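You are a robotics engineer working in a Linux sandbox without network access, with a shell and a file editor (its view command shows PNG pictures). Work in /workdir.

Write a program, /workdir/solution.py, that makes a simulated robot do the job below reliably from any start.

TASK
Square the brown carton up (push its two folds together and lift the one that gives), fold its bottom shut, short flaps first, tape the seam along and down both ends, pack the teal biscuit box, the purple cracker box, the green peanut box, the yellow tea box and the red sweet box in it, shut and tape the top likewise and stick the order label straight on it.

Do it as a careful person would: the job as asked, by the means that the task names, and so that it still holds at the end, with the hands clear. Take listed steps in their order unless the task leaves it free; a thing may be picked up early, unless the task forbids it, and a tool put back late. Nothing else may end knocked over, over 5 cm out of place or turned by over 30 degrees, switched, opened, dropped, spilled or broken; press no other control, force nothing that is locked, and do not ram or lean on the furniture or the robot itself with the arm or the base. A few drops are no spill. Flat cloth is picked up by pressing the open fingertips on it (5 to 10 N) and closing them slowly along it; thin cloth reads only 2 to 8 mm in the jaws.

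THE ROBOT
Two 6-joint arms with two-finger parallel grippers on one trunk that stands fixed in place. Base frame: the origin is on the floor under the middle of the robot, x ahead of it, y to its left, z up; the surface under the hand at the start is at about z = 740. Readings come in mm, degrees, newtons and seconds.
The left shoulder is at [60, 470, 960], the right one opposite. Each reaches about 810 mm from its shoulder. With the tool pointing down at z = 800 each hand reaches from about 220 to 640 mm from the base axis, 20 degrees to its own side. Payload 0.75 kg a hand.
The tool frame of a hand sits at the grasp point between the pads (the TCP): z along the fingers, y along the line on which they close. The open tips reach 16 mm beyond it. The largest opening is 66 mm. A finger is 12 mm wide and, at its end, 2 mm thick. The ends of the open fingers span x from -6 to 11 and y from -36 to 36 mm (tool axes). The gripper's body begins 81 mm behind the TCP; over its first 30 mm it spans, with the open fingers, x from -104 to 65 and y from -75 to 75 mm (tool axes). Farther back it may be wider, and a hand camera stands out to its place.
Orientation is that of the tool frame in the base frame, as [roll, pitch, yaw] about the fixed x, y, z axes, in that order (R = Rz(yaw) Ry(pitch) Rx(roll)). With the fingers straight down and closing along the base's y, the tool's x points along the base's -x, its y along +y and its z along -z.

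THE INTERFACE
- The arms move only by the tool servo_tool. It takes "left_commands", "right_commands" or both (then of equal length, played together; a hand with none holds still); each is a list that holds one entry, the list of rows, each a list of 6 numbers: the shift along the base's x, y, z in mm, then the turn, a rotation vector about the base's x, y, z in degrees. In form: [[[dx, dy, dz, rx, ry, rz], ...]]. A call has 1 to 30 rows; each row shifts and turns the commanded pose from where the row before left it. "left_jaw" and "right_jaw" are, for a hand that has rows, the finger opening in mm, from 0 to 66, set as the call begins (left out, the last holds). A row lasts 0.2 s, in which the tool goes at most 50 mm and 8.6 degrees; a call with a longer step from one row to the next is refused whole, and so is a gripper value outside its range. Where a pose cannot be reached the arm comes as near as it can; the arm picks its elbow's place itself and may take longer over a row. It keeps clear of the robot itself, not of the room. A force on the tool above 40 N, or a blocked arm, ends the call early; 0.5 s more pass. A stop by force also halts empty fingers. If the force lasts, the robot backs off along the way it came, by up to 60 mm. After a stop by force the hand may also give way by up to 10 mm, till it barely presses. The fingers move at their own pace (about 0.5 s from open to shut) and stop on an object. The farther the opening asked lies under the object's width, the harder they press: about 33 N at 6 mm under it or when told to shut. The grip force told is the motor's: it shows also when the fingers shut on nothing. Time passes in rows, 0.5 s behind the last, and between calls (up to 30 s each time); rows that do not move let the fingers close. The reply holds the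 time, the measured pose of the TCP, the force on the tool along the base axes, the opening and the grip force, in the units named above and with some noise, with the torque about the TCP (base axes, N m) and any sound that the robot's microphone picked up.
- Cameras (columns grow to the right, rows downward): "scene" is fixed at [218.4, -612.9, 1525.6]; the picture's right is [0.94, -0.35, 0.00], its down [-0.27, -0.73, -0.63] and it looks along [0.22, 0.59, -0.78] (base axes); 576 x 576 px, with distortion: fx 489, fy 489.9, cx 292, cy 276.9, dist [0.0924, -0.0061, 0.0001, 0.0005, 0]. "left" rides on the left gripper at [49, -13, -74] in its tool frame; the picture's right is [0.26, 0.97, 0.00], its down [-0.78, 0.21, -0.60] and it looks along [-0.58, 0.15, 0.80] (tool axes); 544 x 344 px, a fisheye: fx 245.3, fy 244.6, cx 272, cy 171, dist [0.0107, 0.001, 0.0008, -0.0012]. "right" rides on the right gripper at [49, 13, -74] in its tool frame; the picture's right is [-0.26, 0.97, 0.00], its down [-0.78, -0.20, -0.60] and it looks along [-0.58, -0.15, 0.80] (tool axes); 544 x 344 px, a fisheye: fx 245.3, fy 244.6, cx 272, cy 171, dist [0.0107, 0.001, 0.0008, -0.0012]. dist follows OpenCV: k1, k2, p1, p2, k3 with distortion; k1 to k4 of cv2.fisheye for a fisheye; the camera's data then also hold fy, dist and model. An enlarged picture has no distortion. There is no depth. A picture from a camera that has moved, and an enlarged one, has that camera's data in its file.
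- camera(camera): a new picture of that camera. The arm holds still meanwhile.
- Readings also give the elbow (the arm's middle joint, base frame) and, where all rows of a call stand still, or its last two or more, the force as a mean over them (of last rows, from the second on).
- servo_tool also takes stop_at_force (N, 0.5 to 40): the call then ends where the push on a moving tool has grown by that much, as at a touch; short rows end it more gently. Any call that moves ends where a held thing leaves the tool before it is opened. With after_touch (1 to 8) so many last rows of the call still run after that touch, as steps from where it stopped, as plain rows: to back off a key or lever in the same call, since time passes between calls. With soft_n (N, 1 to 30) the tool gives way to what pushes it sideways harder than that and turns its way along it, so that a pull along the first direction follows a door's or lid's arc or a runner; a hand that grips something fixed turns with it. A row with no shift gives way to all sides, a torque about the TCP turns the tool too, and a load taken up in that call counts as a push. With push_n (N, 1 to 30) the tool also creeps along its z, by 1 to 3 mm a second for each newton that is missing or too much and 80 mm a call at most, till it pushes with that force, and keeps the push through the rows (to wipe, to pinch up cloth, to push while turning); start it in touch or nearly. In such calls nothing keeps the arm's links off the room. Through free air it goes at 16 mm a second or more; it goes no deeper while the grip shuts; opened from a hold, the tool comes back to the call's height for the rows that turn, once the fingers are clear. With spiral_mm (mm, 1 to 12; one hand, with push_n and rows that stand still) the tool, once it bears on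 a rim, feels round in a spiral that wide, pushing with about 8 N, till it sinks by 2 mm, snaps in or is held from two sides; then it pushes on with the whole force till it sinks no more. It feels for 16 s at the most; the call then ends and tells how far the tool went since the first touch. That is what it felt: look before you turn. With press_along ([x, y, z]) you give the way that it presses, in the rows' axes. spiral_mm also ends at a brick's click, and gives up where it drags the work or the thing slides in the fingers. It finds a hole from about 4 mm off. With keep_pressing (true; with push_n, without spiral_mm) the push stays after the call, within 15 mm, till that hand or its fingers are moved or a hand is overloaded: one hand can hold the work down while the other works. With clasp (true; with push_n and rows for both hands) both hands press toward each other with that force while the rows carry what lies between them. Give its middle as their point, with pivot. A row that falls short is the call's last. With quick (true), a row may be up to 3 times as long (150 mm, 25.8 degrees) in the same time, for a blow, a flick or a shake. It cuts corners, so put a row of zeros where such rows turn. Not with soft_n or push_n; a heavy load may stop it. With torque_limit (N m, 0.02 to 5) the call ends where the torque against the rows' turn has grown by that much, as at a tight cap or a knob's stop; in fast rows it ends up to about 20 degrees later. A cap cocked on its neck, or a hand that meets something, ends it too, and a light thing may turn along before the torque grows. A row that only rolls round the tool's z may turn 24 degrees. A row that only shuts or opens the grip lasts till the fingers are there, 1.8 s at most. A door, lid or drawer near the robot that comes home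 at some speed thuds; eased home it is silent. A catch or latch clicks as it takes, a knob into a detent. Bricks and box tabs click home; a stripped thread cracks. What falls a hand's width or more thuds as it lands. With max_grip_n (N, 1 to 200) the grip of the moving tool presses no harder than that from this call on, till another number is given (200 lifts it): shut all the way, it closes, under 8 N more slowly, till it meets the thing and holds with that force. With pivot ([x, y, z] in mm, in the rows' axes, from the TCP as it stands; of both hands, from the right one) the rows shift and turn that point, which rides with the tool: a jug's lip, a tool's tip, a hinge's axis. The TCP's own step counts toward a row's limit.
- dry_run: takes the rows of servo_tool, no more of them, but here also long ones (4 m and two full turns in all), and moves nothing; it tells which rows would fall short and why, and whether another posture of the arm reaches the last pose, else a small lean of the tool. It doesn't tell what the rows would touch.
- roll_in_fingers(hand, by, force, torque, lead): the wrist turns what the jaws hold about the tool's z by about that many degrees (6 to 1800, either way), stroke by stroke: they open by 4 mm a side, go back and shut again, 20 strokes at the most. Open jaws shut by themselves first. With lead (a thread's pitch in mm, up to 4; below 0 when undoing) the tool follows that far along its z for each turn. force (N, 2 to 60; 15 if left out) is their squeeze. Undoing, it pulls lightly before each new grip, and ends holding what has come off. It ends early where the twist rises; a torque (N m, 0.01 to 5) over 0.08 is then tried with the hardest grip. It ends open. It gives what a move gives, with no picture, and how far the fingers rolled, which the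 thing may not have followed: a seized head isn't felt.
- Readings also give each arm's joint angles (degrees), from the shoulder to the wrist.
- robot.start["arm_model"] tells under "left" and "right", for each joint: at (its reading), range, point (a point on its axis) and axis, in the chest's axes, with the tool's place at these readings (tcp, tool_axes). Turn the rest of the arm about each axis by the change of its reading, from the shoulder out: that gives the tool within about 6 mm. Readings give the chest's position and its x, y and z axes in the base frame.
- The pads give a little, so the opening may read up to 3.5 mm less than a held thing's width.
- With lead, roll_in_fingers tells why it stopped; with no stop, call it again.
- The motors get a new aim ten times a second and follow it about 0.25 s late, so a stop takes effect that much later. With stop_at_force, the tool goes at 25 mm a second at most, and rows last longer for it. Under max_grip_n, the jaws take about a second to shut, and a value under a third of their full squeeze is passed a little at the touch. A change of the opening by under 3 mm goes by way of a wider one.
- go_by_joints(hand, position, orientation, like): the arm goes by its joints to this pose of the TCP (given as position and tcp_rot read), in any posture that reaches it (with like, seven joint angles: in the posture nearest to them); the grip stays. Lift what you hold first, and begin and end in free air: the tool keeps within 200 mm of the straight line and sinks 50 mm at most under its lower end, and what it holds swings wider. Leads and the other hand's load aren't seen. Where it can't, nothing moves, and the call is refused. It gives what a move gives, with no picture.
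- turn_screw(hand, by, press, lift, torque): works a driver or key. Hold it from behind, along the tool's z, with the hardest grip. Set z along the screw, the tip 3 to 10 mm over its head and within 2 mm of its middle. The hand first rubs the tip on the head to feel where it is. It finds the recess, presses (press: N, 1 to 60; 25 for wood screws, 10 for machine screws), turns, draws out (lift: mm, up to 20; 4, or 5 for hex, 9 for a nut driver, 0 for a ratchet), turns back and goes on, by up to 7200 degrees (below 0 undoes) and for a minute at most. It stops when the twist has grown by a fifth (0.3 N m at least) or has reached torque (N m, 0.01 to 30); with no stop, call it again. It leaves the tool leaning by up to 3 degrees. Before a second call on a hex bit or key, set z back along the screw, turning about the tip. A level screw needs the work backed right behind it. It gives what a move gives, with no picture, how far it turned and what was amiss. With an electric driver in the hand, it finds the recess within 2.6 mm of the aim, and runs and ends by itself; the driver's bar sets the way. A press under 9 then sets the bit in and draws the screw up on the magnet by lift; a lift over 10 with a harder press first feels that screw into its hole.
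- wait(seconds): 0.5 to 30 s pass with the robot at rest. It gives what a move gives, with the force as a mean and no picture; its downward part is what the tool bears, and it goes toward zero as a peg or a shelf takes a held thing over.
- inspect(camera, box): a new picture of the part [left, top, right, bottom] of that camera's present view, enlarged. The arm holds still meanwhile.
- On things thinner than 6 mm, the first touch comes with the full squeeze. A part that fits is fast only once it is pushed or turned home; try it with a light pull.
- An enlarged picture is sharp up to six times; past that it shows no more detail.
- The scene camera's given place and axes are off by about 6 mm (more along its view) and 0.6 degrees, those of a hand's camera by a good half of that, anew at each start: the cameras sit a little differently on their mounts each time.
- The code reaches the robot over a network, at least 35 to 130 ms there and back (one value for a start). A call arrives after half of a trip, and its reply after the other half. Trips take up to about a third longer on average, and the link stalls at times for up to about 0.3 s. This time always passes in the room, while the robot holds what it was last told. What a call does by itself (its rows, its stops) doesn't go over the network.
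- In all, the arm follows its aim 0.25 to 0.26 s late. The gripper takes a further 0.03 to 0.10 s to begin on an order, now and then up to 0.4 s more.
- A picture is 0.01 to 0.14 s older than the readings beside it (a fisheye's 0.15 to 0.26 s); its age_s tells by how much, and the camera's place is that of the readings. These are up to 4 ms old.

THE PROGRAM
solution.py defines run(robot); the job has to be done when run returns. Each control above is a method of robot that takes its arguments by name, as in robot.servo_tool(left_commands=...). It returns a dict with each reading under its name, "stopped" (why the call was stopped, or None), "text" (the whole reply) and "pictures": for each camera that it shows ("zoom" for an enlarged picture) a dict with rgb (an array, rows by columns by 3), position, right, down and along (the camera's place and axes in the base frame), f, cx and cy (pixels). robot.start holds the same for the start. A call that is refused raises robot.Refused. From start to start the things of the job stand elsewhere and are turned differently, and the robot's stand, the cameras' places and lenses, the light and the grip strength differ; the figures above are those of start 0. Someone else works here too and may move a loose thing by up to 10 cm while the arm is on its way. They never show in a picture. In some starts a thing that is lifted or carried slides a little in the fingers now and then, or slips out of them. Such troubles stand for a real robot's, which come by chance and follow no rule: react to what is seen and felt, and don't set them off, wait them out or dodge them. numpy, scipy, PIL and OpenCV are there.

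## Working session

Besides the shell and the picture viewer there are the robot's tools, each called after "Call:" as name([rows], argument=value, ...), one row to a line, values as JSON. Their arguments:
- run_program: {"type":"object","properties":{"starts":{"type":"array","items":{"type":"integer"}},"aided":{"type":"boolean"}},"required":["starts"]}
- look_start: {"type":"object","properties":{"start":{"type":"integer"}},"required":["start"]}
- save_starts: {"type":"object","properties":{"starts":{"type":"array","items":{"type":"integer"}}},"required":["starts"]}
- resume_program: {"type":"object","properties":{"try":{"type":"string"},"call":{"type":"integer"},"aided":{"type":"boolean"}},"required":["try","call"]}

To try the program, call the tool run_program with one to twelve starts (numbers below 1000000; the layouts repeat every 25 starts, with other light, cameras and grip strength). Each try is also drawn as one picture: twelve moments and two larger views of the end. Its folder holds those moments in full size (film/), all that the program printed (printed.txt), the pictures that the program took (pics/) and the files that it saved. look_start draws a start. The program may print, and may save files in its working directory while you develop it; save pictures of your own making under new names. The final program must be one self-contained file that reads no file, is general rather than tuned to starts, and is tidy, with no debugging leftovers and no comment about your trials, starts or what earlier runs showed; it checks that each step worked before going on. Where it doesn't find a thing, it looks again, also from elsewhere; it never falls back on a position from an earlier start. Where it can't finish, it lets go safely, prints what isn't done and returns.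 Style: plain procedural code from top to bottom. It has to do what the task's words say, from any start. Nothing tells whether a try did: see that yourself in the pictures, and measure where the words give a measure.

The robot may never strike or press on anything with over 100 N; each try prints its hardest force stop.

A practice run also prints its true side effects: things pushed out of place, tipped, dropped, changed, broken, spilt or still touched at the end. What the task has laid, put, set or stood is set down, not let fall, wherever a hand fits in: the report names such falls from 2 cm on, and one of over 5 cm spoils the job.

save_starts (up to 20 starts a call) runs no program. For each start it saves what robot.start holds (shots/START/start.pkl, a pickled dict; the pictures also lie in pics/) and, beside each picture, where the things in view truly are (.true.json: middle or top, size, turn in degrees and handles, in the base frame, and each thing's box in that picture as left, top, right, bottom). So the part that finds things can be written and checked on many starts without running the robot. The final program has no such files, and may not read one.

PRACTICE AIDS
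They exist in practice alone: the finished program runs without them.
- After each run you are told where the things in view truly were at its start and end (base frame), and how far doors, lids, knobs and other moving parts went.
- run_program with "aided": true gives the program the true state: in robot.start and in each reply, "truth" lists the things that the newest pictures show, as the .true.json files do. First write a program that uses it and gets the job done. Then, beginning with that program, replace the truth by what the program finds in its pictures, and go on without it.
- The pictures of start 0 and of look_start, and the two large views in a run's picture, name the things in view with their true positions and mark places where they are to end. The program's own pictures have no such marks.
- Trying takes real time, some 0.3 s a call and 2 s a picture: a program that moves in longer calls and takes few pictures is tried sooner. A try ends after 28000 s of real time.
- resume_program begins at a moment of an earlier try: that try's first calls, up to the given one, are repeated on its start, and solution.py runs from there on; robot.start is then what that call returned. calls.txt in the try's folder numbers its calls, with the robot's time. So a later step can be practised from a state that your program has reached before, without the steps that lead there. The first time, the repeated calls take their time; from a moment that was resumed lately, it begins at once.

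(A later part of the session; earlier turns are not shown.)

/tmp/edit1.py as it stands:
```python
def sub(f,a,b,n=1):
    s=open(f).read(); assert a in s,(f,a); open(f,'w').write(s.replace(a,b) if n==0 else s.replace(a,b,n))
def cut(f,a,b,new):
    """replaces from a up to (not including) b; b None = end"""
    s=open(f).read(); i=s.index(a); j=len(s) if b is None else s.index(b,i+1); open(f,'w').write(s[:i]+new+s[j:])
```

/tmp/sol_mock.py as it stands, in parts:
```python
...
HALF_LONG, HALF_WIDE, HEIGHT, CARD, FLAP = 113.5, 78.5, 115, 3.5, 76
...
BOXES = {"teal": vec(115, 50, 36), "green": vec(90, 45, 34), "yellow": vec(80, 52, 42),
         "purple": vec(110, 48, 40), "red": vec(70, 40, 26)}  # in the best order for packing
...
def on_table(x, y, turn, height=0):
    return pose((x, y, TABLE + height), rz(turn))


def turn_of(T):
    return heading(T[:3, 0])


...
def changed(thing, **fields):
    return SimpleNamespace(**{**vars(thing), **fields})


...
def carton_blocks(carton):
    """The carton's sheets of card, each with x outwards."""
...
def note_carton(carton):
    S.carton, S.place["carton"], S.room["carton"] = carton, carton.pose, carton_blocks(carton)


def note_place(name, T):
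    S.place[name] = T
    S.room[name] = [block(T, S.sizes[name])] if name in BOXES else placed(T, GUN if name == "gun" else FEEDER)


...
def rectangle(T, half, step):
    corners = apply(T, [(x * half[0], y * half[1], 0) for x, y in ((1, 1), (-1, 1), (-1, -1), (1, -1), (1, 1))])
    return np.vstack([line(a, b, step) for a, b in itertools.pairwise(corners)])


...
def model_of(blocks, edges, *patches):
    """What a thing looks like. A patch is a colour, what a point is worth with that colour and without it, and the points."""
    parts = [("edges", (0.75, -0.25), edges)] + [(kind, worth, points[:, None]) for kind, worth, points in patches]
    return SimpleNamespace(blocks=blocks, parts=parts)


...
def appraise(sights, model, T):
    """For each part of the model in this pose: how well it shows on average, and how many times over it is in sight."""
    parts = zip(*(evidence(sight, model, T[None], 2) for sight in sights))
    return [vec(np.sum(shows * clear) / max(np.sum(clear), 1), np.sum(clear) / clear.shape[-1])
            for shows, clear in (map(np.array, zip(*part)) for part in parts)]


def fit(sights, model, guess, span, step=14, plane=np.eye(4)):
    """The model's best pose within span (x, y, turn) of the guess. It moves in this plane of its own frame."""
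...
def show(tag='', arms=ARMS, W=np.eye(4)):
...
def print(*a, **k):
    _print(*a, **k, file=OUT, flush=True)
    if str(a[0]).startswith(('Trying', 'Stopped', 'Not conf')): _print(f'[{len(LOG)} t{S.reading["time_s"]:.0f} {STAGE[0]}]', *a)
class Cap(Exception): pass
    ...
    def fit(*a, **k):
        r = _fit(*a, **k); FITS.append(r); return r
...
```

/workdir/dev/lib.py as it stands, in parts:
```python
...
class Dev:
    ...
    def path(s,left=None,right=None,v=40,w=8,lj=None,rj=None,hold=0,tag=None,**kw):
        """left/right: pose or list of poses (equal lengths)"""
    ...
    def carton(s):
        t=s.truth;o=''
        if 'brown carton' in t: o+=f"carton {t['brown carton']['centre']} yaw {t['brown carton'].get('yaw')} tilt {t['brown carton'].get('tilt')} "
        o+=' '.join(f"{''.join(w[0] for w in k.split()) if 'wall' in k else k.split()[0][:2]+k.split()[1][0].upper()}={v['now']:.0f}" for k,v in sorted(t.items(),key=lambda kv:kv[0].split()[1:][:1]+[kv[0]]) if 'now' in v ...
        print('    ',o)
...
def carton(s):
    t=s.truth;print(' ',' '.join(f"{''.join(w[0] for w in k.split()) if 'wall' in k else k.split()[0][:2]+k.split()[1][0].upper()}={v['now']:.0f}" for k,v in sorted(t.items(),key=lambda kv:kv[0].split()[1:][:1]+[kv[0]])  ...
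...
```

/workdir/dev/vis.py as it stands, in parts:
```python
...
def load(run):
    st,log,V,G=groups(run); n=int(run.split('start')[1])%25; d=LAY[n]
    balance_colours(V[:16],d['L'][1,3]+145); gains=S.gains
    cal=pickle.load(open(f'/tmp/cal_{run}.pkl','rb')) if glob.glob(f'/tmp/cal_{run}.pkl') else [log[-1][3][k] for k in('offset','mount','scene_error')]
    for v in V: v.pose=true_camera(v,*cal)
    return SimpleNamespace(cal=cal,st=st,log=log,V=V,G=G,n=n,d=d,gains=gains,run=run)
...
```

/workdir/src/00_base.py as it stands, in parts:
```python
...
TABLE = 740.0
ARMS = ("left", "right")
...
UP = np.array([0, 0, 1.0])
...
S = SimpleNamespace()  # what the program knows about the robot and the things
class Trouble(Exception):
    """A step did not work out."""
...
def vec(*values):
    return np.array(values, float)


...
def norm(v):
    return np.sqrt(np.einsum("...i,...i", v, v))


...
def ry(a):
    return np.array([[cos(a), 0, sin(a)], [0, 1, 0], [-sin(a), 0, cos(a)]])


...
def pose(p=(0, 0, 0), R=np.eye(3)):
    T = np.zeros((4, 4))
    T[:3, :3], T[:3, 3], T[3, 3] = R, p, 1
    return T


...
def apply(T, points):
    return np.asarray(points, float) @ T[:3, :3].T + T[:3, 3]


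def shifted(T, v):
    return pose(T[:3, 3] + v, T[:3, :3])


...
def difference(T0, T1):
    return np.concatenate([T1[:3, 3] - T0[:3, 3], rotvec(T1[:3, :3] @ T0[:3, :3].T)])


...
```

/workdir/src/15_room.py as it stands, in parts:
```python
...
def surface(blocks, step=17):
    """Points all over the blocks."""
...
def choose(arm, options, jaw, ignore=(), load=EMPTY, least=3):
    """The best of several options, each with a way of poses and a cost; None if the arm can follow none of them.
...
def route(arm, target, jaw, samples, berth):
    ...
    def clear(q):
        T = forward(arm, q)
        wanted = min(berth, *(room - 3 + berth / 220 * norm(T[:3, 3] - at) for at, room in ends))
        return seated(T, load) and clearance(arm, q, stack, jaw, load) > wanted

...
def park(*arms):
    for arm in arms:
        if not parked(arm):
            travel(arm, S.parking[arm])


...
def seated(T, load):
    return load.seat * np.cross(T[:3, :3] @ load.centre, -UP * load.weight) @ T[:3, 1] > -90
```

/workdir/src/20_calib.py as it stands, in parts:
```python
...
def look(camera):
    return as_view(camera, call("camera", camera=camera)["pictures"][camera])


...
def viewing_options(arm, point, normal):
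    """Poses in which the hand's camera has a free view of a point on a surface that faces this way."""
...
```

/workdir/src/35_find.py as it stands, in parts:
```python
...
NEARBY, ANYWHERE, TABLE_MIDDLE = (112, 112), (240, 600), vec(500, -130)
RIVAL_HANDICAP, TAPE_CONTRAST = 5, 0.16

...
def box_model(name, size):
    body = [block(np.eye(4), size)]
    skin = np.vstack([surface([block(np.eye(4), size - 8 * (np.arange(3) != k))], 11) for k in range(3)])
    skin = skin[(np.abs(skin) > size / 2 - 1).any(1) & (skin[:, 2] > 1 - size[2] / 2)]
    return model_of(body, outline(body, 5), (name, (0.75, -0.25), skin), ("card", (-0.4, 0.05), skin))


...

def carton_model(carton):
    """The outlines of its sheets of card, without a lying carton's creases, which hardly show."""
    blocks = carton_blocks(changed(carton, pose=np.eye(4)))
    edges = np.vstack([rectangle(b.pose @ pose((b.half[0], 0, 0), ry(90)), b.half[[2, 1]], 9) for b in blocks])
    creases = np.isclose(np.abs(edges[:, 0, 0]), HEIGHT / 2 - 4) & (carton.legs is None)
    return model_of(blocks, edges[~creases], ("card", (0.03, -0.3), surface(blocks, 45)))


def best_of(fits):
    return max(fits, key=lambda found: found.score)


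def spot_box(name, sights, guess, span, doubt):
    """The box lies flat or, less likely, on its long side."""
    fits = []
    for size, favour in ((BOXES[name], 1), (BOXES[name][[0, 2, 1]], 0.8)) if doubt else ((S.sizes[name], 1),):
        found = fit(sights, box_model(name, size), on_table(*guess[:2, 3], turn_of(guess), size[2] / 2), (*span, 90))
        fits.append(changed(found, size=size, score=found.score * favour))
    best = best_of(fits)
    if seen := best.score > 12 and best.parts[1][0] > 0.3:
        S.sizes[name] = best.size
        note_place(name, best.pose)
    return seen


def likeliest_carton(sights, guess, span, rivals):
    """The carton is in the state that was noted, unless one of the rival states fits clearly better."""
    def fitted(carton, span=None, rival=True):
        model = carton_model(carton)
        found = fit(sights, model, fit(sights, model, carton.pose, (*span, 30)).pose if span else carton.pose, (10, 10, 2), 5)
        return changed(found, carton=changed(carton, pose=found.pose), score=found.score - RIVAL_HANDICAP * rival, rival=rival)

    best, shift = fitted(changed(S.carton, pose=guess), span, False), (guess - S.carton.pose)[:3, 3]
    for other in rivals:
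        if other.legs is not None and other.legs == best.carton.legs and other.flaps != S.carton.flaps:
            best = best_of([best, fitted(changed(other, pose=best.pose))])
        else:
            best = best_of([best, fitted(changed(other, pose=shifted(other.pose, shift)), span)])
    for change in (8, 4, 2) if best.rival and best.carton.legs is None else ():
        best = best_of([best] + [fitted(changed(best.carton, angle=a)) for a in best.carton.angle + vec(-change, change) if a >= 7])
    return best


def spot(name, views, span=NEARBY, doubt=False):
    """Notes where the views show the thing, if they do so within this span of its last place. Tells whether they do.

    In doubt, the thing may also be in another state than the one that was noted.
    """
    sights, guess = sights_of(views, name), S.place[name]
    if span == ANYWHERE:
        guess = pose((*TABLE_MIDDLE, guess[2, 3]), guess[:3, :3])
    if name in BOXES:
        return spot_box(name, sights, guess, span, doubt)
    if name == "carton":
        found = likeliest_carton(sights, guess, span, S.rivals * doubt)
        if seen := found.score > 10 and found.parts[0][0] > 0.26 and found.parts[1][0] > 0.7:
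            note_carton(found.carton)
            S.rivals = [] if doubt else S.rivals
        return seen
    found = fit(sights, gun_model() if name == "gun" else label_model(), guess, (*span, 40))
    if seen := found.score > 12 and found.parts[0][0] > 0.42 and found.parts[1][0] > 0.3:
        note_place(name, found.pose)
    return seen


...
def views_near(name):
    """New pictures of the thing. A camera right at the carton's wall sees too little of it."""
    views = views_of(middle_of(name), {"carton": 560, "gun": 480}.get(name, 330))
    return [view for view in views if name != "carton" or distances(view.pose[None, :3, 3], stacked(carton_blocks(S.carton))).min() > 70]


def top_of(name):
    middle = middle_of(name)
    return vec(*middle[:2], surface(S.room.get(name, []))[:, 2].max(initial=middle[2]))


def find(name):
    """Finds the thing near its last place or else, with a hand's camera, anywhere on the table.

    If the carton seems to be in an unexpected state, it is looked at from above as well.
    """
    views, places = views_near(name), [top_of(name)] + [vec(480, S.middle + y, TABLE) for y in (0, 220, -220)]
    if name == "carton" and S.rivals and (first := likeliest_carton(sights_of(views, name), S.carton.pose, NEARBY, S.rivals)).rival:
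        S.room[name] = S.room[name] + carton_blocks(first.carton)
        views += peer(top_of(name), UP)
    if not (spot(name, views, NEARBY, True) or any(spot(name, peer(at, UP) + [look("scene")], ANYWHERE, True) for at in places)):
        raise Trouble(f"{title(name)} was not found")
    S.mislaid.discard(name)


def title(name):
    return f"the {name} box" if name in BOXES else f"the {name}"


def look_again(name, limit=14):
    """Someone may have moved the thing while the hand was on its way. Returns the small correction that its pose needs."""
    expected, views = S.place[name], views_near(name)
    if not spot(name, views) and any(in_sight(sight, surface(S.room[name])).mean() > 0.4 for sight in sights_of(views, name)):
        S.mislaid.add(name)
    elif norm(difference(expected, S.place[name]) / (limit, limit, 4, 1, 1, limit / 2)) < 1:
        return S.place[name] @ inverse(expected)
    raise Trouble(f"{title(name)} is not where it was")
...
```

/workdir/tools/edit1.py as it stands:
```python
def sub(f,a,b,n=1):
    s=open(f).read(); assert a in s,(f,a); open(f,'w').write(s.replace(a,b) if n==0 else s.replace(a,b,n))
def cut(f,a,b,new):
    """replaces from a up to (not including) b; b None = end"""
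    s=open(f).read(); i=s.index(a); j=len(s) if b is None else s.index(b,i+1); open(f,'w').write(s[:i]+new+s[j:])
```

```bash
cd /workdir && cat src/88_places.py src/80_pack.py
```

```text
# ---------------------------------------------------------------- where the carton should stand

CLOSING_TURNS, SQUARE_TURNS = (130, 136, 142, 148), (80, 90, 100)


def task(arm, options, jaw, ignore=("carton",), load=EMPTY, least=0):
    best = choose(arm, options, jaw, [*ignore, *ARMS], load, least)
    return best.score if best else -math.inf


def task_scores(carton, tasks):
    """The scores that the tasks would have if the carton stood so, one after the other."""
    scores, blocks = tasks(carton), carton_blocks(carton)
    while True:
        noted, S.room["carton"] = S.room["carton"], blocks
        score, S.room["carton"] = next(scores, None), noted
        if score is None:
            return
        yield score


def rating(carton, tasks):
    """The score of the hardest of the tasks."""
    worst = math.inf
    for score in task_scores(carton, tasks):
        if (worst := min(worst, score)) == -math.inf:
            break
    return worst


def taping_tasks(carton):
    yield task("right", taping_options(carton), 22, ("carton", "gun"), SEATED_GUN)
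    yield task("left", steadying_options(carton), 0)
    yield task("left", holding_options(carton), 62)
    yield task("right", gun_options(S.place["gun"]), 50, ("gun", "table"))


def closing_tasks(carton):
    """Folding the flaps turns the carton a little and draws it towards the robot."""
    yield from taping_tasks(carton)
    for side in (NEAR, FAR):
        yield task("right", long_flap_options(carton, side), 36)
    for side in (LEFT_END, RIGHT_END):
        yield task("right", short_flap_options(carton, side), 66)
    for turn in (-4, 4):
        yield max(min(taping_tasks(standing(carton.pose @ pose((0, 15, 0), rz(turn)), carton.legs))), 5)


def ready_for(packers):
    return [name for name in BOXES if name in S.room and packer_for(name, S.place[name], packers, 10)]


def packing_tasks(carton):
    """Better the more boxes can be packed from where they lie, and if the carton can be closed on the spot."""
    packers = packers_of(carton)
    yield 10 * len(ready_for(packers)) + 10 * len(packers) + 0.6 * max(0, rating(carton, closing_tasks)) if packers else -math.inf


def labelling_tasks(carton):
    yield task("left", dabbing_options(carton), 44)
    yield max(min(task("right", laying_options(carton, peeling.roll), 0), task("right", [peeling], 24, ("label",)))
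              for peeling in peeling_options(S.place["label"]))


def ranked_places(start, turns, shape, tasks):
    """Places for a carton with these legs and flaps, the best for the tasks first. A place is rated only as far as needed."""
    queue = []
    for k, (x, y, turn) in enumerate(itertools.product((375, 395, 415, 435), range(-270, 131, 20), turns)):
        carton = standing(on_table(x, y, turn), *shape)
        room = free_round("carton", carton_blocks(carton))
        if room > 15 and y < S.leftmost - 60:
            penalty = norm((carton.pose - start)[:3, 3]) / 70 + abs(x - 410) / 12 - min(room, 45) / 4
            heapq.heappush(queue, (-math.inf, k, penalty, carton.pose, task_scores(carton, tasks)))
    while queue:
        cost, k, penalty, place, scores = heapq.heappop(queue)
        if (score := next(scores, None)) is None:
            yield place
        elif score > -math.inf:
            heapq.heappush(queue, (max(cost, penalty - score), k, penalty, place, scores))


def best_place(start, turns, shape, tasks, can_bring, preferred=None):
    """The best place among those that the carton can be brought to, if possible a preferred one."""
    ranked = filter(can_bring, ranked_places(start, turns, shape, tasks))
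    best = next(ranked, None)
    if best is None:
        raise Trouble("there is no good place for the carton")
    return next(filter(preferred, itertools.islice(itertools.chain([best], ranked), 25)), best) if preferred else best


def can_clasp(poses, drivers, pivots, low=60, wide=HALF_WIDE):
    """Whether the hands can take the carton through these poses, in which it reaches this low and this wide."""
    swept = [b for C in poses[1:] for b in placed(C, [between((-HALF_LONG, -wide, -low), (HALF_LONG, wide, 0))])]
    return free_round("carton", swept) > 0 and task("left", drivers, 60) > 0 and task("right", pivots, 0, least=3) > -8


def standing_place(tube):
    return best_place(tube.pose, CLOSING_TURNS, (LEGS,), closing_tasks, lambda place: task("right", standing_options(tube, place), 50) > 0)


def can_turn_over(carton, place):
    poses, drivers, pivots = turning_options(carton, place)
    return can_clasp(poses[:-2], drivers, pivots, 125, 105)


def can_slide(carton, place):
    return norm(difference(carton.pose, place)) > 15 and can_clasp(*sliding_options(carton, place))


def boxes_beyond_reach(place):
    """The boxes that the hands do not get at, one after the other, if the open carton stands there."""
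    noted, S.room = S.room, {**S.room, "carton": carton_blocks(standing(place, 0))}
    while name := next((name for name in BOXES if name in S.room and (can_grip(name) or best_pull(name))), None):
        del S.room[name]
    left_over, S.room = BOXES.keys() & S.room.keys(), noted
    return left_over


def reaching_tasks(carton):
    yield 20 if (packers := packers_of(carton)) else -math.inf
    beyond = boxes_beyond_reach(carton.pose)
    yield 16 + 4 * bool(ready_for(packers)) - 4 * len(beyond) if len(beyond) + len(S.packed) < len(BOXES) else -math.inf


def packing_place(carton):
    return best_place(carton.pose, CLOSING_TURNS + SQUARE_TURNS, (0,), packing_tasks, functools.partial(can_turn_over, carton),
                      lambda place: not boxes_beyond_reach(place))


def shove_for(tasks, turns):
    carton = S.carton
    slide_carton(best_place(carton.pose, turns, (carton.legs, carton.flaps), tasks, functools.partial(can_slide, carton)))


def make_room_for(tasks, turns):
    """Shoves the carton to a better place, unless the tasks can be done where it stands."""
    if rating(S.carton, tasks) < 4:
        shove_for(tasks, turns)


# ---------------------------------------------------------------- packing

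GRIP_DEPTH, GRIP_INSET, PACK_TILT = 10, 15, 26
UNDERSIDE = vec(12.3, 0, 0)


def box_grasp(name, turn, along, tilt, roll=0, depth=GRIP_DEPTH):
    """The tool pose in a box's frame."""
    return pose(R=rz(turn)) @ tip(vec(along, 0, S.sizes[name][2] / 2 - depth), aim(0, tilt, roll))


def from_above(T, cost=0.0, **more):
    return option([shifted(T, UP * 55 - T[:3, 2] * 15), T], cost, **more)


def packing_grasps(name, T):
    grasps = [(box_grasp(name, turn, S.sizes[name][0] / 2 - GRIP_INSET, tilt), tilt) for turn in (0, 180) for tilt in (14, 20, 26)]
    return [from_above(T @ grasp, (tilt - 14) / 3, grasp=grasp) for grasp, tilt in grasps]


def jaw_for(name):
    return min(66, S.sizes[name][1] + 20)


def holds_box(arm, name):
    return -5 < opening(arm) - S.sizes[name][1] < 3


def pick_box(arm, name, options):
    """Grips the box in the best of these ways and lifts it."""
    park(ARMS[arm == "left"])
    best = close_in(arm, name, options, jaw_for(name))
    above, T = best.way
    S.mislaid.add(name)
    run_way(arm, shifted(T, UP * 20))
    settle(arm)
    run_way(arm, T, speed=10)
    if (where(arm) - T)[2, 3] < 5:
        settle(arm)
        run_way(arm, goal(arm), 0, hold=3)
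    mark("gripped")
    if not holds_box(arm, name):
        raise Trouble(f"the fingers missed the {name} box")
    to_tool = inverse(best.grasp)
    take_up(arm, load_of(name, [block(to_tool, S.sizes[name])], 1, to_tool[:3, 3]), best.grasp)
    run_way(arm, above, speed=18)
    mark("lifted")
    if not holds_box(arm, name):
        raise Trouble(f"the {name} box slipped in the fingers")


def put_box(arm, name, places):
    best = approach(arm, places, opening(arm), f"a place for the {name} box", least=-2)
    T = best.way[1]
    run_way(arm, shifted(T, UP * 12))
    settle(arm)
    run_regardless(arm, shifted(T, -UP), speed=8, hold=1)
    S.load[arm] = EMPTY
    note_place(name, T @ inverse(S.held))
    run_way(arm, goal(arm), jaw_for(name), hold=2)
    run_way(arm, best.way[0], speed=20)


def packer_for(name, T, packers, least):
    """The arm that can grip a box lying so in the way that packing needs, if there is one."""
    ranked = [(best.score, arm) for arm in packers if (best := choose(arm, packing_grasps(name, T), jaw_for(name), [name, *ARMS], least=5))]
    return max(ranked)[1] if ranked and max(ranked)[0] > least else None


def handy_places(name, carrier, packers):
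    """Places on the table from which the box can be packed, the likeliest first."""
    places = []
    for arm, x, y, swing in itertools.product(packers, range(345, 630, 35), range(-330, 340, 35), (0, -25, 25)):
        reach = [norm((x, y) - SHOULDER[a][:2]) for a in (arm, carrier)]
        T = on_table(x, y, heading((x, y) - SHOULDER[arm][:2]) + swing, S.sizes[name][2] / 2)
        if max(reach) < 690 and y < S.leftmost and (room := free_round(name, [block(T, S.sizes[name])])) > 20:
            places.append((sum(max(0, r - 540) for r in reach) + abs(swing) - 2 * min(room, 50), T))
    return (T for _, T in sorted(places, key=lambda place: place[0]) if packer_for(name, T, packers, 16))


def any_grasps(name, T):
    grasps = [(box_grasp(name, turn, along * S.sizes[name][0], tilt, roll, 14), tilt / 15 + abs(along) * 4)
              for turn in (0, 180) for along in (0, -0.3) for tilt in (0, 18, 34, 48) for roll in (0, 180)]
    return [from_above(T @ grasp, cost, grasp=grasp) for grasp, cost in grasps]


def carry_nearer(name, packers):
    """Carries the box to a handy place, if a hand can grip it where it lies."""
    ranked = [(best.score, arm, best) for arm in ARMS for grasp in any_grasps(name, S.place[name])
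              if (best := choose(arm, [grasp], jaw_for(name), [name, *ARMS], least=5))]
    places = {arm: list(itertools.islice(handy_places(name, arm, packers), 80)) for arm in {entry[1] for entry in ranked}}
    for _, arm, grasp in sorted(ranked, key=lambda entry: -entry[0]):
        ends = [from_above(T @ pose(R=rz(turn)) @ grasp.grasp, k / 5) for k, T in enumerate(places[arm]) for turn in (0, 180)]
        end = choose(arm, ends, jaw_for(name), [name, *ARMS], least=8)
        if end:
            pick_box(arm, name, [option(grasp.way, grasp=grasp.grasp)])
            put_box(arm, name, [option(end.way)])
            return True
    return False


def can_grip(name):
    return any(choose(arm, any_grasps(name, S.place[name]), jaw_for(name), [name, *ARMS], least=5) for arm in ARMS)


@functools.cache
def within_reach(name, x, y, turn):
    """Whether a hand could grip the box there if nothing else were on the table."""
    grasps, things = any_grasps(name, on_table(x, y, turn, S.sizes[name][2] / 2)), [*BOXES, "carton", *ARMS]
    return any(choose(arm, grasps, jaw_for(name), things, least=5) for arm in ARMS)


def pulling_options(arm, name):
    """The fingers' undersides bear on a far edge of the box's top and pull it to where it can be gripped, or at least nearer."""
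    T, size = S.place[name], S.sizes[name]
    outwards, options = heading(T[:3, 3] - SHOULDER[arm]), []
    for side, slant, distance in itertools.product(range(4), (0, -18, 18, -35, 35), (45, 80, 120)):
        edge = T @ pose(R=rz(90 * side)) @ pose((size[side % 2] / 2, 0, size[2] / 2))
        pull = rz(turn_of(edge) + slant)[:, 0] * -distance
        before, after = (norm((T[:3, 3] + step - SHOULDER[arm])[:2]) for step in (0, pull))
        if abs(wrap(turn_of(edge) - outwards)) > 75 or before > 780 or after < 400:
            continue
        room = free_round(name, [block(shifted(T, pull * t), size) for t in (0.25, 0.5, 0.75, 1)])
        if room < 6 or not ((handy := within_reach(name, *np.round((T[:3, 3] + pull)[:2]), round(turn_of(T)))) or after < before - 35):
            continue
        cost = max(after - 540, 0) / 4 - min(room, 25) / 2 + distance / 20 + abs(slant) / 8 - 30 * handy
        for along, swing, tilt in itertools.product((0, -0.28, 0.28), (0, -20, 20), (38, 46, 54, 62, 69)):
            press = tip(apply(edge, (0, along * size[1 - side % 2], 0)), aim(outwards + swing, tilt), UNDERSIDE)
            askew, end = abs(wrap(turn_of(edge) - outwards - swing)), shifted(press, pull)
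            if askew < 60:
                way = [shifted(press, UP * 40), press, end, shifted(end, UP * 50)]
                options.append(option(way, cost + askew / 10 + abs(along) * 12 + max(0, tilt - 50) / 2, arm=arm))
    return options


def best_pull(name):
    pulls = [best for arm in ARMS if (best := choose(arm, pulling_options(arm, name), 4, [name, *ARMS]))]
    return best_of(pulls) if pulls else None


def pull_nearer(name):
    """Pulls the box nearer, if a hand can do that."""
    if not (best := best_pull(name)):
        return False
    arm = best.arm
    park(ARMS[arm == "left"])
    _, press, end, away = close_in(arm, name, [option(best.way)], 4).way
    pull = (end - press)[:3, 3]
    S.mislaid.add(name)
    run_way(arm, shifted(press, UP * 14))
    settle(arm)
    run_way(arm, [press, pressing(press, -UP * 5)], speed=6, hold=1)
    mark("pressed")
    run_way(arm, pressing(end, unit(pull) * 2 - UP * 5), speed=10, hold=1)
    mark("dragged")
    run_way(arm, [end, away], speed=15)
    note_place(name, shifted(S.place[name], pull))
    find(name)
    return True


def next_box():
    """The next box to pack and the arm for it, after moving boxes or the carton where that is needed."""
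    names = [name for name in BOXES if name not in S.packed]
    for _ in range(10):
        packers = packers_of(S.carton)
        for group in (names[:-1], names[-1:]) if packers else ():
            for name in group:
                if arm := packer_for(name, S.place[name], packers, 10):
                    return name, arm
            awkward = [name for name in group if not packer_for(name, S.place[name], ARMS, 10)]
            if (any(carry_nearer(name, packers) for name in group) or any(carry_nearer(name, ARMS) for name in awkward)
                    or any(map(pull_nearer, awkward))):
                break
        else:
            shove_for(reaching_tasks, (90, 115, 136))
    raise Trouble("the hands cannot get at the remaining boxes")


def in_carton(carton, u, z):
    """The hand leans across the carton, so that its two cameras pass the long flaps."""
    return carton.pose @ tip(vec(u, -44, z), ry(-u / 5) @ aim(-90, PACK_TILT))


def packers_of(carton):
    way = [in_carton(carton, *place) for place in ((0, 262), (-37, 102), (-37, 57), (37, 57), (37, 102))]
    return [arm for arm in ARMS if choose(arm, [option(way)], 50, ["carton", *ARMS], least=0)]


def slot(widths):
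    """For the last of the boxes with these widths: where along the carton it is lowered, how far it pushes and where it stays.

    The hand fits only into the middle, so each box is lowered there and pushes the one before it aside. The fifth goes on top.
    """
    first, second, third = (widths + [0, 0])[:3]
    right, left = max(-37, first + second / 2 - 108.5), min(37, 108.5 - second - third / 2)
    gaps = [(right - second / 2 + face) / 2 for face in (34 - second / 2, left - 1 - third / 2)]
    return ((-30,) * 3, (29, right, 34), (gaps[0], left, left - 1), (gaps[1],) * 3, (0,) * 3)[len(widths) - 1]


def lies_in_carton(name, views):
    inside = S.carton.pose @ pose(UP * 55)
    return any(colour_area(view, name, inside, (HALF_LONG - 8, HALF_WIDE - 8)) > 500 for view in views)


def pack_box():
    name, arm = next_box()
    pick_box(arm, name, packing_grasps(name, S.place[name]))
    lowered, pushed, stays = slot([S.sizes[box][1] for box in S.packed + [name]])
    floor = 8 + (max(S.sizes[box][2] for box in S.packed[2:]) if len(S.packed) == 4 else 0)
    height = max(57, floor + 2 - apply(in_carton(standing(np.eye(4), 0), 0, 0), S.load[arm].points)[:, 2].min())
    way = [in_carton(S.carton, u, z) for u, z in ((0, 262), (lowered, height + 45), (lowered, height))]
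    _, inside, down = close_in(arm, "carton", [option(way)], opening(arm), least=-2).way
    settle(arm, within=4)
    run_way(arm, inside, speed=20)
    settle(arm)
    mark("in")
    run_regardless(arm, down, speed=8)
    mark("down")
    if pushed != lowered:
        run_regardless(arm, in_carton(S.carton, pushed, height), speed=8, hold=1)
        mark("pushed")
        run_regardless(arm, in_carton(S.carton, stays, height), speed=12)
    run_way(arm, goal(arm), S.sizes[name][1] + 11, hold=2)
    S.load[arm] = EMPTY
    S.packed.append(name)
    mark("released")
    run_way(arm, [in_carton(S.carton, stays, height + 45), in_carton(S.carton, 0, 235)], speed=25)
    views = views_near("carton")
    if not (lies_in_carton(name, views) or lies_in_carton(name, peer(middle_of("carton"), UP))):
        S.doubts.append(f"the {name} box was not seen in the carton")
    spot("carton", views)
```

```bash
cd /workdir && cat dev/b1.py dev/mkset.py dev/vis.py dev/stubs.py tools/mockall.sh tools/mres.sh tools/mk.sh; ls dev exp tools; ls runs | tail -20; sed -n '/^def views_of/,$p' src/20_calib.py
```

```text
from data import *
B1=[f'079_start{n}' for n in (100,101,102,103,106,108,109,111,118,119,123)]
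def loadb(run,first=None):
    st,log=getlog(run); files=sorted((f for f in glob.glob(f'/workdir/runs/{run}/pics/*.png') if '/000_' not in f),key=lambda f:int(f.split('/')[-1].split('_')[0]))
    idx={}; k=0
    for n,e in enumerate(log):
        if e[0] in('camera','inspect'): idx[n]=files[k]; k+=1
    return SimpleNamespace(run=run,st=st,log=log,idx=idx,tags=[n+1 for n,e in enumerate(log) if 'tag' in e[3]])
def setS(state): vars(S).update({k:(dict(v) if isinstance(v,dict) else list(v) if isinstance(v,list) else v) for k,v in state.items()})
def at(R,n):
    """state after call n (1-based); the pictures that end there; truth"""
    V=[];m=n-1;t={}
    while m>=0 and R.log[m][0] in('camera','inspect','wait'):
        name,kw,r,st=R.log[m]
        if m<n-1 and 'tag' in st: break
        if name!='wait':
            setS(st); key=kw['camera'] if name=='camera' else 'zoom'; pic=dict(r['pictures'][key]); pic['rgb']=np.array(Image.open(R.idx[m]).convert('RGB'))
            V.insert(0,as_view(kw['camera'],pic))
            for x in r.get('truth') or []: t.setdefault(x['name'].replace('brown carton ',''),x)
        m-=1
    setS(R.log[n-1][3]); TRUTH.clear(); TRUTH.update(t)
    return V
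def around(view,im,point,mm,size=300):
    c=project(view,point); h=max(12,mm/2*view.focal[0]/norm(point-view.pose[:3,3]))
    M=np.array([[size/2/h,0,size/2-c[0]*size/2/h],[0,size/2/h,size/2-c[1]*size/2/h]])
    return cv2.warpAffine(im,M,(size,size),flags=cv2.INTER_CUBIC),M
def label_im(im,text):
    im=im.copy(); cv2.putText(im,text,(3,14),0,.5,(255,255,0),1); return im
import sys; sys.path.insert(0,'/workdir/dev')
from b1 import *
D=[]
for run in sys.argv[2:]:
    R=loadb(run); known={}; cnt=0
    for n in R.tags:
        if R.log[n-1][3]['tag']!='carton' or n<29: continue
        V=at(R,n)
        if not V or len(V)>3: continue
        try: c=true_carton()
        except Exception: continue
        if c.legs is not None:
            end='bottom' if c.legs else 'top'; have=[False]*4
            for k,v in TRUTH.items():
                if end+' flap' in k:
                    p=apply(inverse(c.pose),v['pivot']); have[(LEFT_END if p[0]>0 else RIGHT_END) if abs(p[0])>abs(p[1]) else (NEAR if p[1]>0 else FAR)]=True
            if not all(have):
                old=known.get(c.legs,[0]*4); c.flaps=[a if h else o for a,h,o in zip(c.flaps,have,old)]
                if c.flaps[NEAR]>85 and not have[FAR]: c.flaps[FAR]=90
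            known[c.legs]=c.flaps
        key=(c.legs,tuple(np.round(np.array(c.flaps)/10)) if c.legs is not None else round(c.angle/10),tuple(np.round(c.pose[:2,3]/15)),''.join(v.camera[0] for v in V),tuple(np.round(S.q['right']/20)))
        if any(d['key']==key and d['run']==run for d in D): continue
        D.append(dict(run=run,n=n,key=key,true=c,bad=False,views=V,state={k:v for k,v in R.log[n-1][3].items() if k!='scene'},before={k:v for k,v in R.log[n-2][3].items() if k in('carton','rivals','room','place')})); cnt+=1
    mine=[d for d in D if d['run']==run]
    if not mine: continue
    off=np.median([(d['state']['carton'].pose-d['true'].pose)[:3,3] for d in mine],0)
    for d in mine: d['true'].pose=shifted(d['true'].pose,off)
    print(run,cnt,off)
pickle.dump(D,open(f'/workdir/dev/{sys.argv[1]}.pkl','wb'))
from data import *
LAY=pickle.load(open('/workdir/dev/layouts.pkl','rb'))
def draw(view,model,T,col=(0,255,0),im=None,crop=None,size=340,ignore=None):
    im=view.rgb.copy() if im is None else im
    for kind,w,m in model.parts:
        P=apply(T,m[:,0]); vis=~hidden(apply(inverse(T),view.pose[:3,3]),m[:,0],model.blocks,2)
        for (u,v) in project(view,P[vis]):
            if kind=='edges' and 0<=u<im.shape[1]-1 and 0<=v<im.shape[0]-1: im[int(round(v)),int(round(u))]=col; im[int(round(v))+1 if v<im.shape[0]-2 else int(v),int(round(u))]=col
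    return im
def around(view,im,point,mm,size=300):
    c=project(view,point); h=max(12,mm/2*view.focal[0]/norm(point-view.pose[:3,3]))
    M=np.array([[size/2/h,0,size/2-c[0]*size/2/h],[0,size/2/h,size/2-c[1]*size/2/h]])
    return cv2.warpAffine(im,M,(size,size),flags=cv2.INTER_CUBIC),M
def overlay(view,models,point,mm,size=300,text=''):
    im,M=around(view,view.rgb,point,mm,size)
    for model,T,col in models:
        m=model.parts[0][2]; vis=~hidden(apply(inverse(T),view.pose[:3,3]),m[:,0],model.blocks,2)
        for u,v in project(view,apply(T,m[vis,0]))@M[:,:2].T+M[:,2]:
            if abs(u)<2000 and abs(v)<2000: cv2.circle(im,(int(round(u)),int(round(v))),1,col,-1)
    cv2.putText(im,text,(3,12),0,.42,(255,255,0),1)
    return im
def load(run):
    st,log,V,G=groups(run); n=int(run.split('start')[1])%25; d=LAY[n]
    balance_colours(V[:16],d['L'][1,3]+145); gains=S.gains
    cal=pickle.load(open(f'/tmp/cal_{run}.pkl','rb')) if glob.glob(f'/tmp/cal_{run}.pkl') else [log[-1][3][k] for k in('offset','mount','scene_error')]
    for v in V: v.pose=true_camera(v,*cal)
    return SimpleNamespace(cal=cal,st=st,log=log,V=V,G=G,n=n,d=d,gains=gains,run=run)
def enter(R,g):
    vars(S).update({k:(dict(v) if isinstance(v,dict) else v) for k,v in g.state.items()}); S.gains=R.gains
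    if 'boxes' in g.state: old_state(g.state)
    S.offset,S.mount,S.scene_error=R.cal; TRUTH.clear(); TRUTH.update(g.truth)

OFF={1:(-1,-7),2:(5,-4),3:(3,-2),6:(-2,4),9:(6,-1),11:(6,-3),15:(-9,3),24:(10,2)}
def err(R,T,F,period=360):
    e=difference(T,F); return f"{e[0]-OFF[R.n][0]:3.0f},{e[1]-OFF[R.n][1]:3.0f},{wrap(e[5],period):4.1f}"

def old_state(st):
    S.place={**st['boxes'],'gun':st['gun'],'label':st['label']}; S.rivals=[]; S.mislaid=set(); S.room['label']=S.room.pop('feeder')
    note_carton(st['carton'] if 'carton' in st else lying(st['tube'].pose,st['tube'].angle))
    S.load={a:SimpleNamespace(**{'name':None if not l.blocks else 'gun' if l.weight>4 else 'x',**vars(l)}) for a,l in st['load'].items()}


# ======== dev helpers
def felt(arm): return np.array(S.reading[arm + "_contact_force"], float)
def mark(tag):
    if MOCK[0]: return
    show(tag, [a for a in ARMS if not parked(a)], S.carton.pose if 'carton' in vars(S) else np.eye(4))
    if MARK: MARK[0](tag)
MARK = []
def true_carton():
    K = carton_truth()
    if abs(K[2, 0]) < 0.7 or any(abs(v['now'] - 90) > 35 for k, v in TRUTH.items() if k == 'back wall'): return true_tube()
    W = work(K); legs = LEGS if K[2, 0] < 0 else 0; end = 'bottom' if legs else 'top'; c = standing(W, legs)
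    for k, v in TRUTH.items():
        if end + ' flap' in k:
            p = apply(inverse(W), v['pivot']); c.flaps[(LEFT_END if p[0] > 0 else RIGHT_END) if abs(p[0]) > abs(p[1]) else (NEAR if p[1] > 0 else FAR)] = round(v['now'])
    return c
def true_place(name):
    t = next((v for k, v in TRUTH.items() if (k.startswith(name) and k.endswith('box')) or (name in ('gun', 'label') and k.endswith(name))), None)
    return t and pose(t['centre'], rz(t['yaw'] + 90 * (name == 'label')))
def bshow():
    if MOCK[0] or not TRUTH: return
    W = S.carton.pose
    print('   boxes', ' '.join(f"{k.split()[0]} {apply(inverse(W), v['centre']).round().astype(int)} y{wrap(v['yaw'] - turn_of(W) - 90, 180):.0f} t{v['tilt']}" for k, v in TRUTH.items() if k.endswith('box') and norm(apply(inverse(W), v['centre'])[:2]) < 130))
def mock_width(arm):
    p = apply(goal(arm), [(0, 0, 6), FINGERTIP])
    if S.load[arm].name in (*BOXES, 'gun'): return opening(arm)
    for name, blocks in S.room.items():
        if (name in BOXES or name == 'gun') and distances(p, stacked(blocks)).min() < -3: return 22 if name == 'gun' else BOXES[name][1] - 2
    return 0
def why(arm, options, jaw, ignore=(), load=EMPTY, n=6):
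    other = ARMS[arm == 'left']; room = {**S.room, other: arm_blocks(other, S.q[other], opening(other))}; out = []
    for k, o in enumerate(options):
        best = None
        for q in solutions(arm, o.way[0]):
            path = follow(arm, q, o.way)
            if path and (best is None or ease(path) > ease(best)): best = path
        if best is None:
            out.append((-99, f'{k}: no path; reachable ' + ''.join('y' if solutions(arm, T) else 'n' for T in o.way))); continue
        P = np.array(best); c = {name: min(clearance(arm, q, stacked(b), jaw, load) for q in best) for name, b in room.items() if name not in ignore}
        out.append((min(ease(best), 8) + min(8, *c.values()), f"{k}: ease {ease(best):.0f} q {P.min(0).round().astype(int)}..{P.max(0).round().astype(int)} " + ' '.join(f'{a} {b:.0f}' for a, b in c.items() if b < 16)))
    for e, t in sorted(out, key=lambda x: -x[0])[:n]: print('   ', t)
_approach = approach
def approach(arm, options, jaw, what, ignore=(), least=3):
    try: return _approach(arm, options, jaw, what, ignore, least)
    except Trouble as e:
        if 'cannot get at' in str(e): why(arm, options, jaw, ignore, S.load[arm])
        raise
def true_tube():
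    walls = {k: v for k, v in TRUTH.items() if k.endswith('wall')}
    k, b = next(iter(walls.items())); ax = vec(*b['axis']); yaw = heading(ax if ax[0] > 0 else -ax)
    angle = 180 - b['now'] if k == 'back wall' else b['now']
    if 'brown carton' in TRUTH: return lying(on_table(*TRUTH['brown carton']['centre'][:2], TRUTH['brown carton']['yaw'] + 90), angle)
    y = {'back wall': -150 * cos(angle), 'left wall': 110 - 75 * cos(angle) + 1.75 * sin(angle), 'right wall': -110 - 75 * cos(angle) - 1.75 * sin(angle)}[k]
    return lying(on_table(*b['centre'][:2], yaw) @ pose((0, -y, 0)), angle)
def layout_room(n):
    d = pickle.load(open('/workdir/dev/layouts.pkl', 'rb'))[n % 25]
    S.room, S.place, S.sizes, S.packed, S.rivals, S.mislaid, S.home, S.doubts = furniture(), {}, dict(BOXES), [], [], set(), {}, []
    for k, T in d['boxes'].items(): note_place(k, T)
    note_place('label', d['L']); note_place('gun', d['G']); note_neighbours(); note_carton(lying(d['F'], 2))
    S.leftmost = max(S.place[k][1, 3] for k in BOXES) + 10; S.middle = d['L'][1, 3] + 145
    return d
def idle(n):
    S.offset, S.mount, S.trim, S.slack = ({arm: np.zeros(6) for arm in ARMS} for _ in range(4)); S.scene_error = np.zeros(6); S.random = np.random.default_rng(0)
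    S.load = dict.fromkeys(ARMS, EMPTY); S.q = {a: PARK.copy() for a in ARMS}; S.parking = dict(S.q); S.reading = {a + '_gripper_width': 66 for a in ARMS}
    return layout_room(n)
#!/bin/bash
# mockall.sh n n n : mock runs in the background on a copy of solution.py
cp /workdir/solution.py /tmp/sol_mock.py; rm -f /tmp/mk*
echo "$@" | tr ' ' '\n' | SOL=/tmp/sol_mock.py OMP_NUM_THREADS=1 OPENBLAS_NUM_THREADS=1 nice -n 19 xargs -P 2 -I{} sh -c 'timeout 400 python3 /workdir/tools/mock2.py {} > /tmp/mk{} 2>&1'
for n in "$@"; do echo "-- $n: $(grep -v '^!!' /tmp/mk$n | grep -v 'mock ok' | cut -c1-150 | tail -4 | tr '\n' '|') $(grep -E '^== (slide|drag|clear_left|put_box)|pulled' /tmp/mm$n | awk '{print $2=="pulled"?"pull":$2}' | sort | uniq -c | tr -s ' \n' ' ')"; done
#!/bin/bash
# mk.sh run from to [all]: the marks between two calls
f=$(ls /workdir/runs/$1/marks.txt)
awk -v a=$2 -v b=$3 -v all=$4 '{ if (match($0,/^ *[<[][0-9]+[]>]/)) {s=substr($0,RSTART,RLENGTH); gsub(/[^0-9]/,"",s); n=s+0} else if (match($0,/ call [0-9]+/)) {n=substr($0,RSTART+6,RLENGTH-6)+0}; if (n>=a && n<=b && (all!="" || $0 ~ /^(==|  <|Trying|Stopped|   ->)|STOP/)) print substr($0,1,210)}' $f
dev:
__pycache__
b1.py
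cset.pkl
cset2.pkl
data.py
layout.py
layouts.pkl
lib.py
mkset.py
sol.py
stubs.py
tail.py
top.py
tset.pkl
vis.py

exp:
common.py
flip1.py
full.py
gun1.py
handpic.py
label1.py
label2.py
long1.py
pack1.py
sq1.py
sq2.py
sq3.py
sq4.py
sq5.py
sq6.py
survey.py
tape1.py
tape2.py
tape3.py
tape4.py
tape5.py
tape6.py
tape7.py
top1.py
top2.py
top3.py

tools:
build.py
edit1.py
last.py
layouts.py
mk.sh
mock.py
mock2.py
mockall.sh
montage.py
mres.sh
roller.py
trace.py
078_start24
078_start3
078_start6
078_start9
079_start100
079_start101
079_start102
079_start103
079_start106
079_start108
079_start109
079_start111
079_start115
079_start118
079_start119
079_start123
080_start104
080_start105
080_start107
080_start110
def views_of(point, size):
    """New pictures from those cameras that have the place in sight. The hands' cameras lag."""
    views = [close_up(point, size)]
    for arm in ARMS:
        x, y, z = apply(inverse(where(arm)), point) - (49, 0, -74)
        if norm((x, y, z)) < 520 and unit((x, y, z)) @ (-0.58, -0.15 * MIRROR[arm], 0.8) > 0.55:
            call("wait", seconds=0.5)
            views.append(look(arm))
    return views


def viewing_options(arm, point, normal):
    """Poses in which the hand's camera has a free view of a point on a surface that faces this way."""
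    options, camera, things = [], vec(49, 13 * MIRROR[arm], -74), [b for blocks in S.room.values() for b in blocks]
    for towards, tilt, roll, distance in itertools.product(range(-180, 180, 30), (10, 30, 50), (0, 180), (210, 290)):
        R = aim(towards, tilt, roll)
        sight = R @ unit((-0.42, -0.11 * MIRROR[arm], 0.9))
        if -sight @ normal > 0.45 and not hidden(point - sight * distance, point[None], things, 25)[0]:
            options.append(option([tip(point - sight * distance, R, camera)], 25 * (1 + sight @ normal) + distance / 40))
    return options


def peer(point, normal):
    """Pictures of the point from nearby: one, from the idle hand that gets the best view of it, or none."""
    idle = [arm for arm in ARMS if not S.load[arm].name and not S.force[arm].any()]
    ranked = [(best.score, arm, best.first) for arm in idle if (best := choose(arm, viewing_options(arm, point, normal), 66, least=14))]
    if not ranked:
        return []
    _, arm, q = max(ranked)
    travel(arm, q, 66)
    call("wait", seconds=0.5)
    view = look(arm)
    park(arm)
    return [view]
```

```bash
cd /workdir && cp -r src old/src_0705 && cat > /tmp/e1.py <<'EOF'
exec(open('/workdir/tools/edit1.py').read())
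f='src/35_find.py'
cut(f,'def carton_model','def best_of','''def carton_model(carton):
    """The outlines of its sheets of card, without a lying carton's creases and a shut carton's seam, which hardly show."""
    blocks = carton_blocks(changed(carton, pose=np.eye(4)))
    edges = np.vstack([rectangle(b.pose @ pose((b.half[0], 0, 0), ry(90)), b.half[[2, 1]], 9) for b in blocks])
    u, v, _ = np.abs(edges[:, 0].T)
    if carton.legs is None:
        faint = np.isclose(u, HEIGHT / 2 - 4)
    else:
        faint = (v < 6) & (u < HALF_LONG - 6) & (min(carton.flaps[2:]) >= 85)
    return model_of(blocks, edges[~faint], ("card", (0.03, -0.3), surface(blocks, 45)))


''')
cut(f,'def spot_box','def spot(','''def spot_box(name, sights, guess, span, doubt):
    """The box lies flat or, less likely, on its long side, or it stands on its end."""
    fits, flat = [], BOXES[name]
    for size, favour in ((flat, 1), (flat[[0, 2, 1]], 0.8), (flat[::-1], 0.7)) if doubt else ((S.sizes[name], 1),):
        found = fit(sights, box_model(name, size), on_table(*guess[:2, 3], turn_of(guess), size[2] / 2), (*span, 90))
        fits.append(changed(found, size=size, score=found.score * favour))
    best = best_of(fits)
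    if seen := best.score > 12 and best.parts[1][0] > 0.3:
        S.sizes[name] = best.size
        note_place(name, best.pose)
    return seen


def telltale_edges_show(sights, carton, other):
    """How well those edges show by which the carton in this state differs from the other."""
    model, other_edges = carton_model(carton), apply(other.pose, carton_model(other).parts[0][2][:, 0])
    edges = model.parts[0][2]
    gaps = cKDTree(other_edges).query(apply(carton.pose, edges[:, 0]))[0]
    return appraise(sights, model_of(model.blocks, edges[gaps >= min(12, gaps.max())]), carton.pose)[0][0]


def likeliest_carton(sights, guess, span, rivals):
    """The carton is where and as it was noted, unless another place or one of the rival states fits clearly better."""
    def fitted(carton, span=None, handicap=RIVAL_HANDICAP):
        model = carton_model(carton)
        found = fit(sights, model, fit(sights, model, carton.pose, (*span, 30)).pose if span else carton.pose, (10, 10, 2), 5)
        return changed(found, carton=changed(carton, pose=found.pose), score=found.score - handicap)

    near, far = (fitted(changed(S.carton, pose=guess), within, 0) for within in (None, span))
    best = noted = near if NEAR_FAVOUR * near.score > far.score > 0 and norm((near.pose - far.pose)[:3, 3]) > 25 else best_of([near, far])
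    for other in rivals:
        if other.legs is not None and other.legs == best.carton.legs and other.flaps != S.carton.flaps:
            best = best_of([best, fitted(changed(other, pose=best.pose))])
        else:
            best = best_of([best, fitted(changed(other, pose=shifted(other.pose, (guess - S.carton.pose)[:3, 3])), span)])
    for change in (8, 4, 2) if best is not noted and best.carton.legs is None else ():
        best = best_of([best] + [fitted(changed(best.carton, angle=a)) for a in best.carton.angle + vec(-change, change) if a >= 7])
    return best if best is noted or telltale_edges_show(sights, best.carton, noted.carton) > TELLTALE else noted


''')
sub(f,'RIVAL_HANDICAP, TAPE_CONTRAST = 5, 0.16','RIVAL_HANDICAP, NEAR_FAVOUR, TELLTALE, TAPE_CONTRAST = 5, 1.5, 0.27, 0.16')
cut(f,'def find(name)','def title','''def find(name):
    """Finds the thing near its last place or else, with a hand's camera, anywhere on the table.

    If the carton is not as expected, the idle arms get out of the way and it is looked at from above as well.
    """
    expected, rivals = S.carton, S.rivals
    places = [top_of(name)] + [vec(480, S.middle + y, TABLE) for y in (0, 220, -220)]
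    seen = spot(name, views_near(name), NEARBY, True)
    if name == "carton" and not (seen and alike(S.carton, expected)):
        blocks, S.rivals = S.room[name], rivals
        note_carton(expected)
        S.room[name] += blocks
        park(*idle_arms())
        seen = spot(name, views_near(name) + peer(top_of(name), UP), NEARBY, True)
    if not (seen or any(spot(name, peer(at, UP) + [look("scene")], ANYWHERE, True) for at in places)):
        raise Trouble(f"{title(name)} was not found")
    S.mislaid.discard(name)


def alike(carton, other):
    same_state = vars(changed(carton, pose=None)) == vars(changed(other, pose=None))
    return same_state and norm(difference(carton.pose, other.pose) / (28, 28, 4, 1, 1, 9)) < 1


''')
f='src/20_calib.py'
sub(f,'''def peer(point, normal):''','''def idle_arms():
    return [arm for arm in ARMS if not S.load[arm].name and not S.force[arm].any()]


def peer(point, normal):''')
sub(f,'''    idle = [arm for arm in ARMS if not S.load[arm].name and not S.force[arm].any()]
    ranked = [(best.score, arm, best.first) for arm in idle if (best := choose(arm, viewing_options(arm, point, normal), 66, least=14))]
''','''    ranked = [(best.score, arm, best.first) for arm in idle_arms()
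              if (best := choose(arm, viewing_options(arm, point, normal), 66, least=14))]
''')
f='src/15_room.py'
sub(f,'''        return seated(T, load) and clearance''','''        if abs(q[4]) < 16:  # go_by_joints wants more room
            wanted = berth + 12 if T[2, 3] > TABLE + 140 or not load.name else math.inf
        return seated(T, load) and clearance''')
EOF
python3 /tmp/e1.py && cat dev/data.py | head -40; cat dev/sol.py; python3 - <<'EOF'
import sys; sys.path.insert(0,'/workdir/dev')
import pickle
from b1 import *
for n in ('cset','cset2'):
    D=pickle.load(open(f'/workdir/dev/{n}.pkl','rb')); print(n,len(D),set(d['run'] for d in D), D[0].keys())
EOF
```

```text
from sol import *
RUNS=['077_start1','077_start2','077_start6','077_start24']+[f'078_start{n}' for n in (2,3,6,9,11,15,24)]
def groups(run):
    """(start, log, views, groups): a group is a run of pictures that ends at a tag"""
    st,log=getlog(run); V=logviews(log,log[-1][3],run); G=[]; cur=[]
    for v in V:
        if cur and v.n!=cur[-1].n+1: cur=[]
        cur.append(v)
        if 'tag' in v.state:
            t={}
            for w in cur: t.update({x['name'].replace('brown carton ',''):x for x in w.truth or []})
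            G.append(SimpleNamespace(tag=v.state['tag'],views=cur,state=v.state,truth=t,n=v.n,run=run)); cur=[]
    return st,log,V,G
def small(v,h=344): return cv2.resize(v.rgb,(h,h),interpolation=cv2.INTER_AREA) if v.camera=='scene' else v.rgb
"""from sol import * : the program's functions for offline work"""
import glob as _g
for _f in sorted(_g.glob('/workdir/src/*.py'))+['/workdir/dev/tail.py','/workdir/dev/stubs.py']: exec(compile(open(_f).read(),_f,'exec'))
MOCK[0]=True
from PIL import Image
import json,time
def put(ims,cols=1,name='/workdir/view/m.png',scale=1):
    h=max(i.shape[0] for i in ims);w=max(i.shape[1] for i in ims);R=(len(ims)+cols-1)//cols
    M=np.zeros((h*R,w*cols,3),np.uint8)
    for k,i in enumerate(ims):
        if i.ndim==2: i=np.dstack([i]*3)
        M[k//cols*h:k//cols*h+i.shape[0],k%cols*w:k%cols*w+i.shape[1]]=i
    if scale!=1: M=cv2.resize(M,None,fx=scale,fy=scale,interpolation=cv2.INTER_AREA)
    Image.fromarray(M).save(name)
def getlog(run): return pickle.load(open(logfile(run),'rb'))
def logviews(log,final=None,run=None):
    """views of all pictures in a log; final = state whose calibration to use"""
    V=[];files=sorted((f for f in _g.glob(f'/workdir/runs/{run}/pics/*.png') if '/000_' not in f),key=lambda f:int(f.split('/')[-1].split('_')[0]))
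    for n,(name,kw,r,st) in enumerate(log):
        if name in('camera','inspect'):
            vars(S).update(st)
            if final: vars(S).update({k:copy.deepcopy(final[k]) for k in('offset','mount','scene_error')})
            key=kw['camera'] if name=='camera' else 'zoom';pic=dict(r['pictures'][key])
            if 'rgb' not in pic: pic['rgb']=np.array(Image.open(files[len(V)]).convert('RGB'))
            v=as_view(kw['camera'],pic);v.n=n+1;v.truth=r.get('truth');v.state=st;V.append(v)
    return V
cset 263 {'079_start108', '079_start118', '079_start101', '079_start106', '079_start109', '079_start102', '079_start119', '079_start100', '079_start111', '079_start123', '079_start103'} dict_keys(['run', 'n', 'key', 'true', 'bad', 'views', 'state', 'before'])
cset2 145 {'080_start107', '080_start104', '080_start110', '080_start105'} dict_keys(['run', 'n', 'key', 'true', 'bad', 'views', 'state', 'before'])
```

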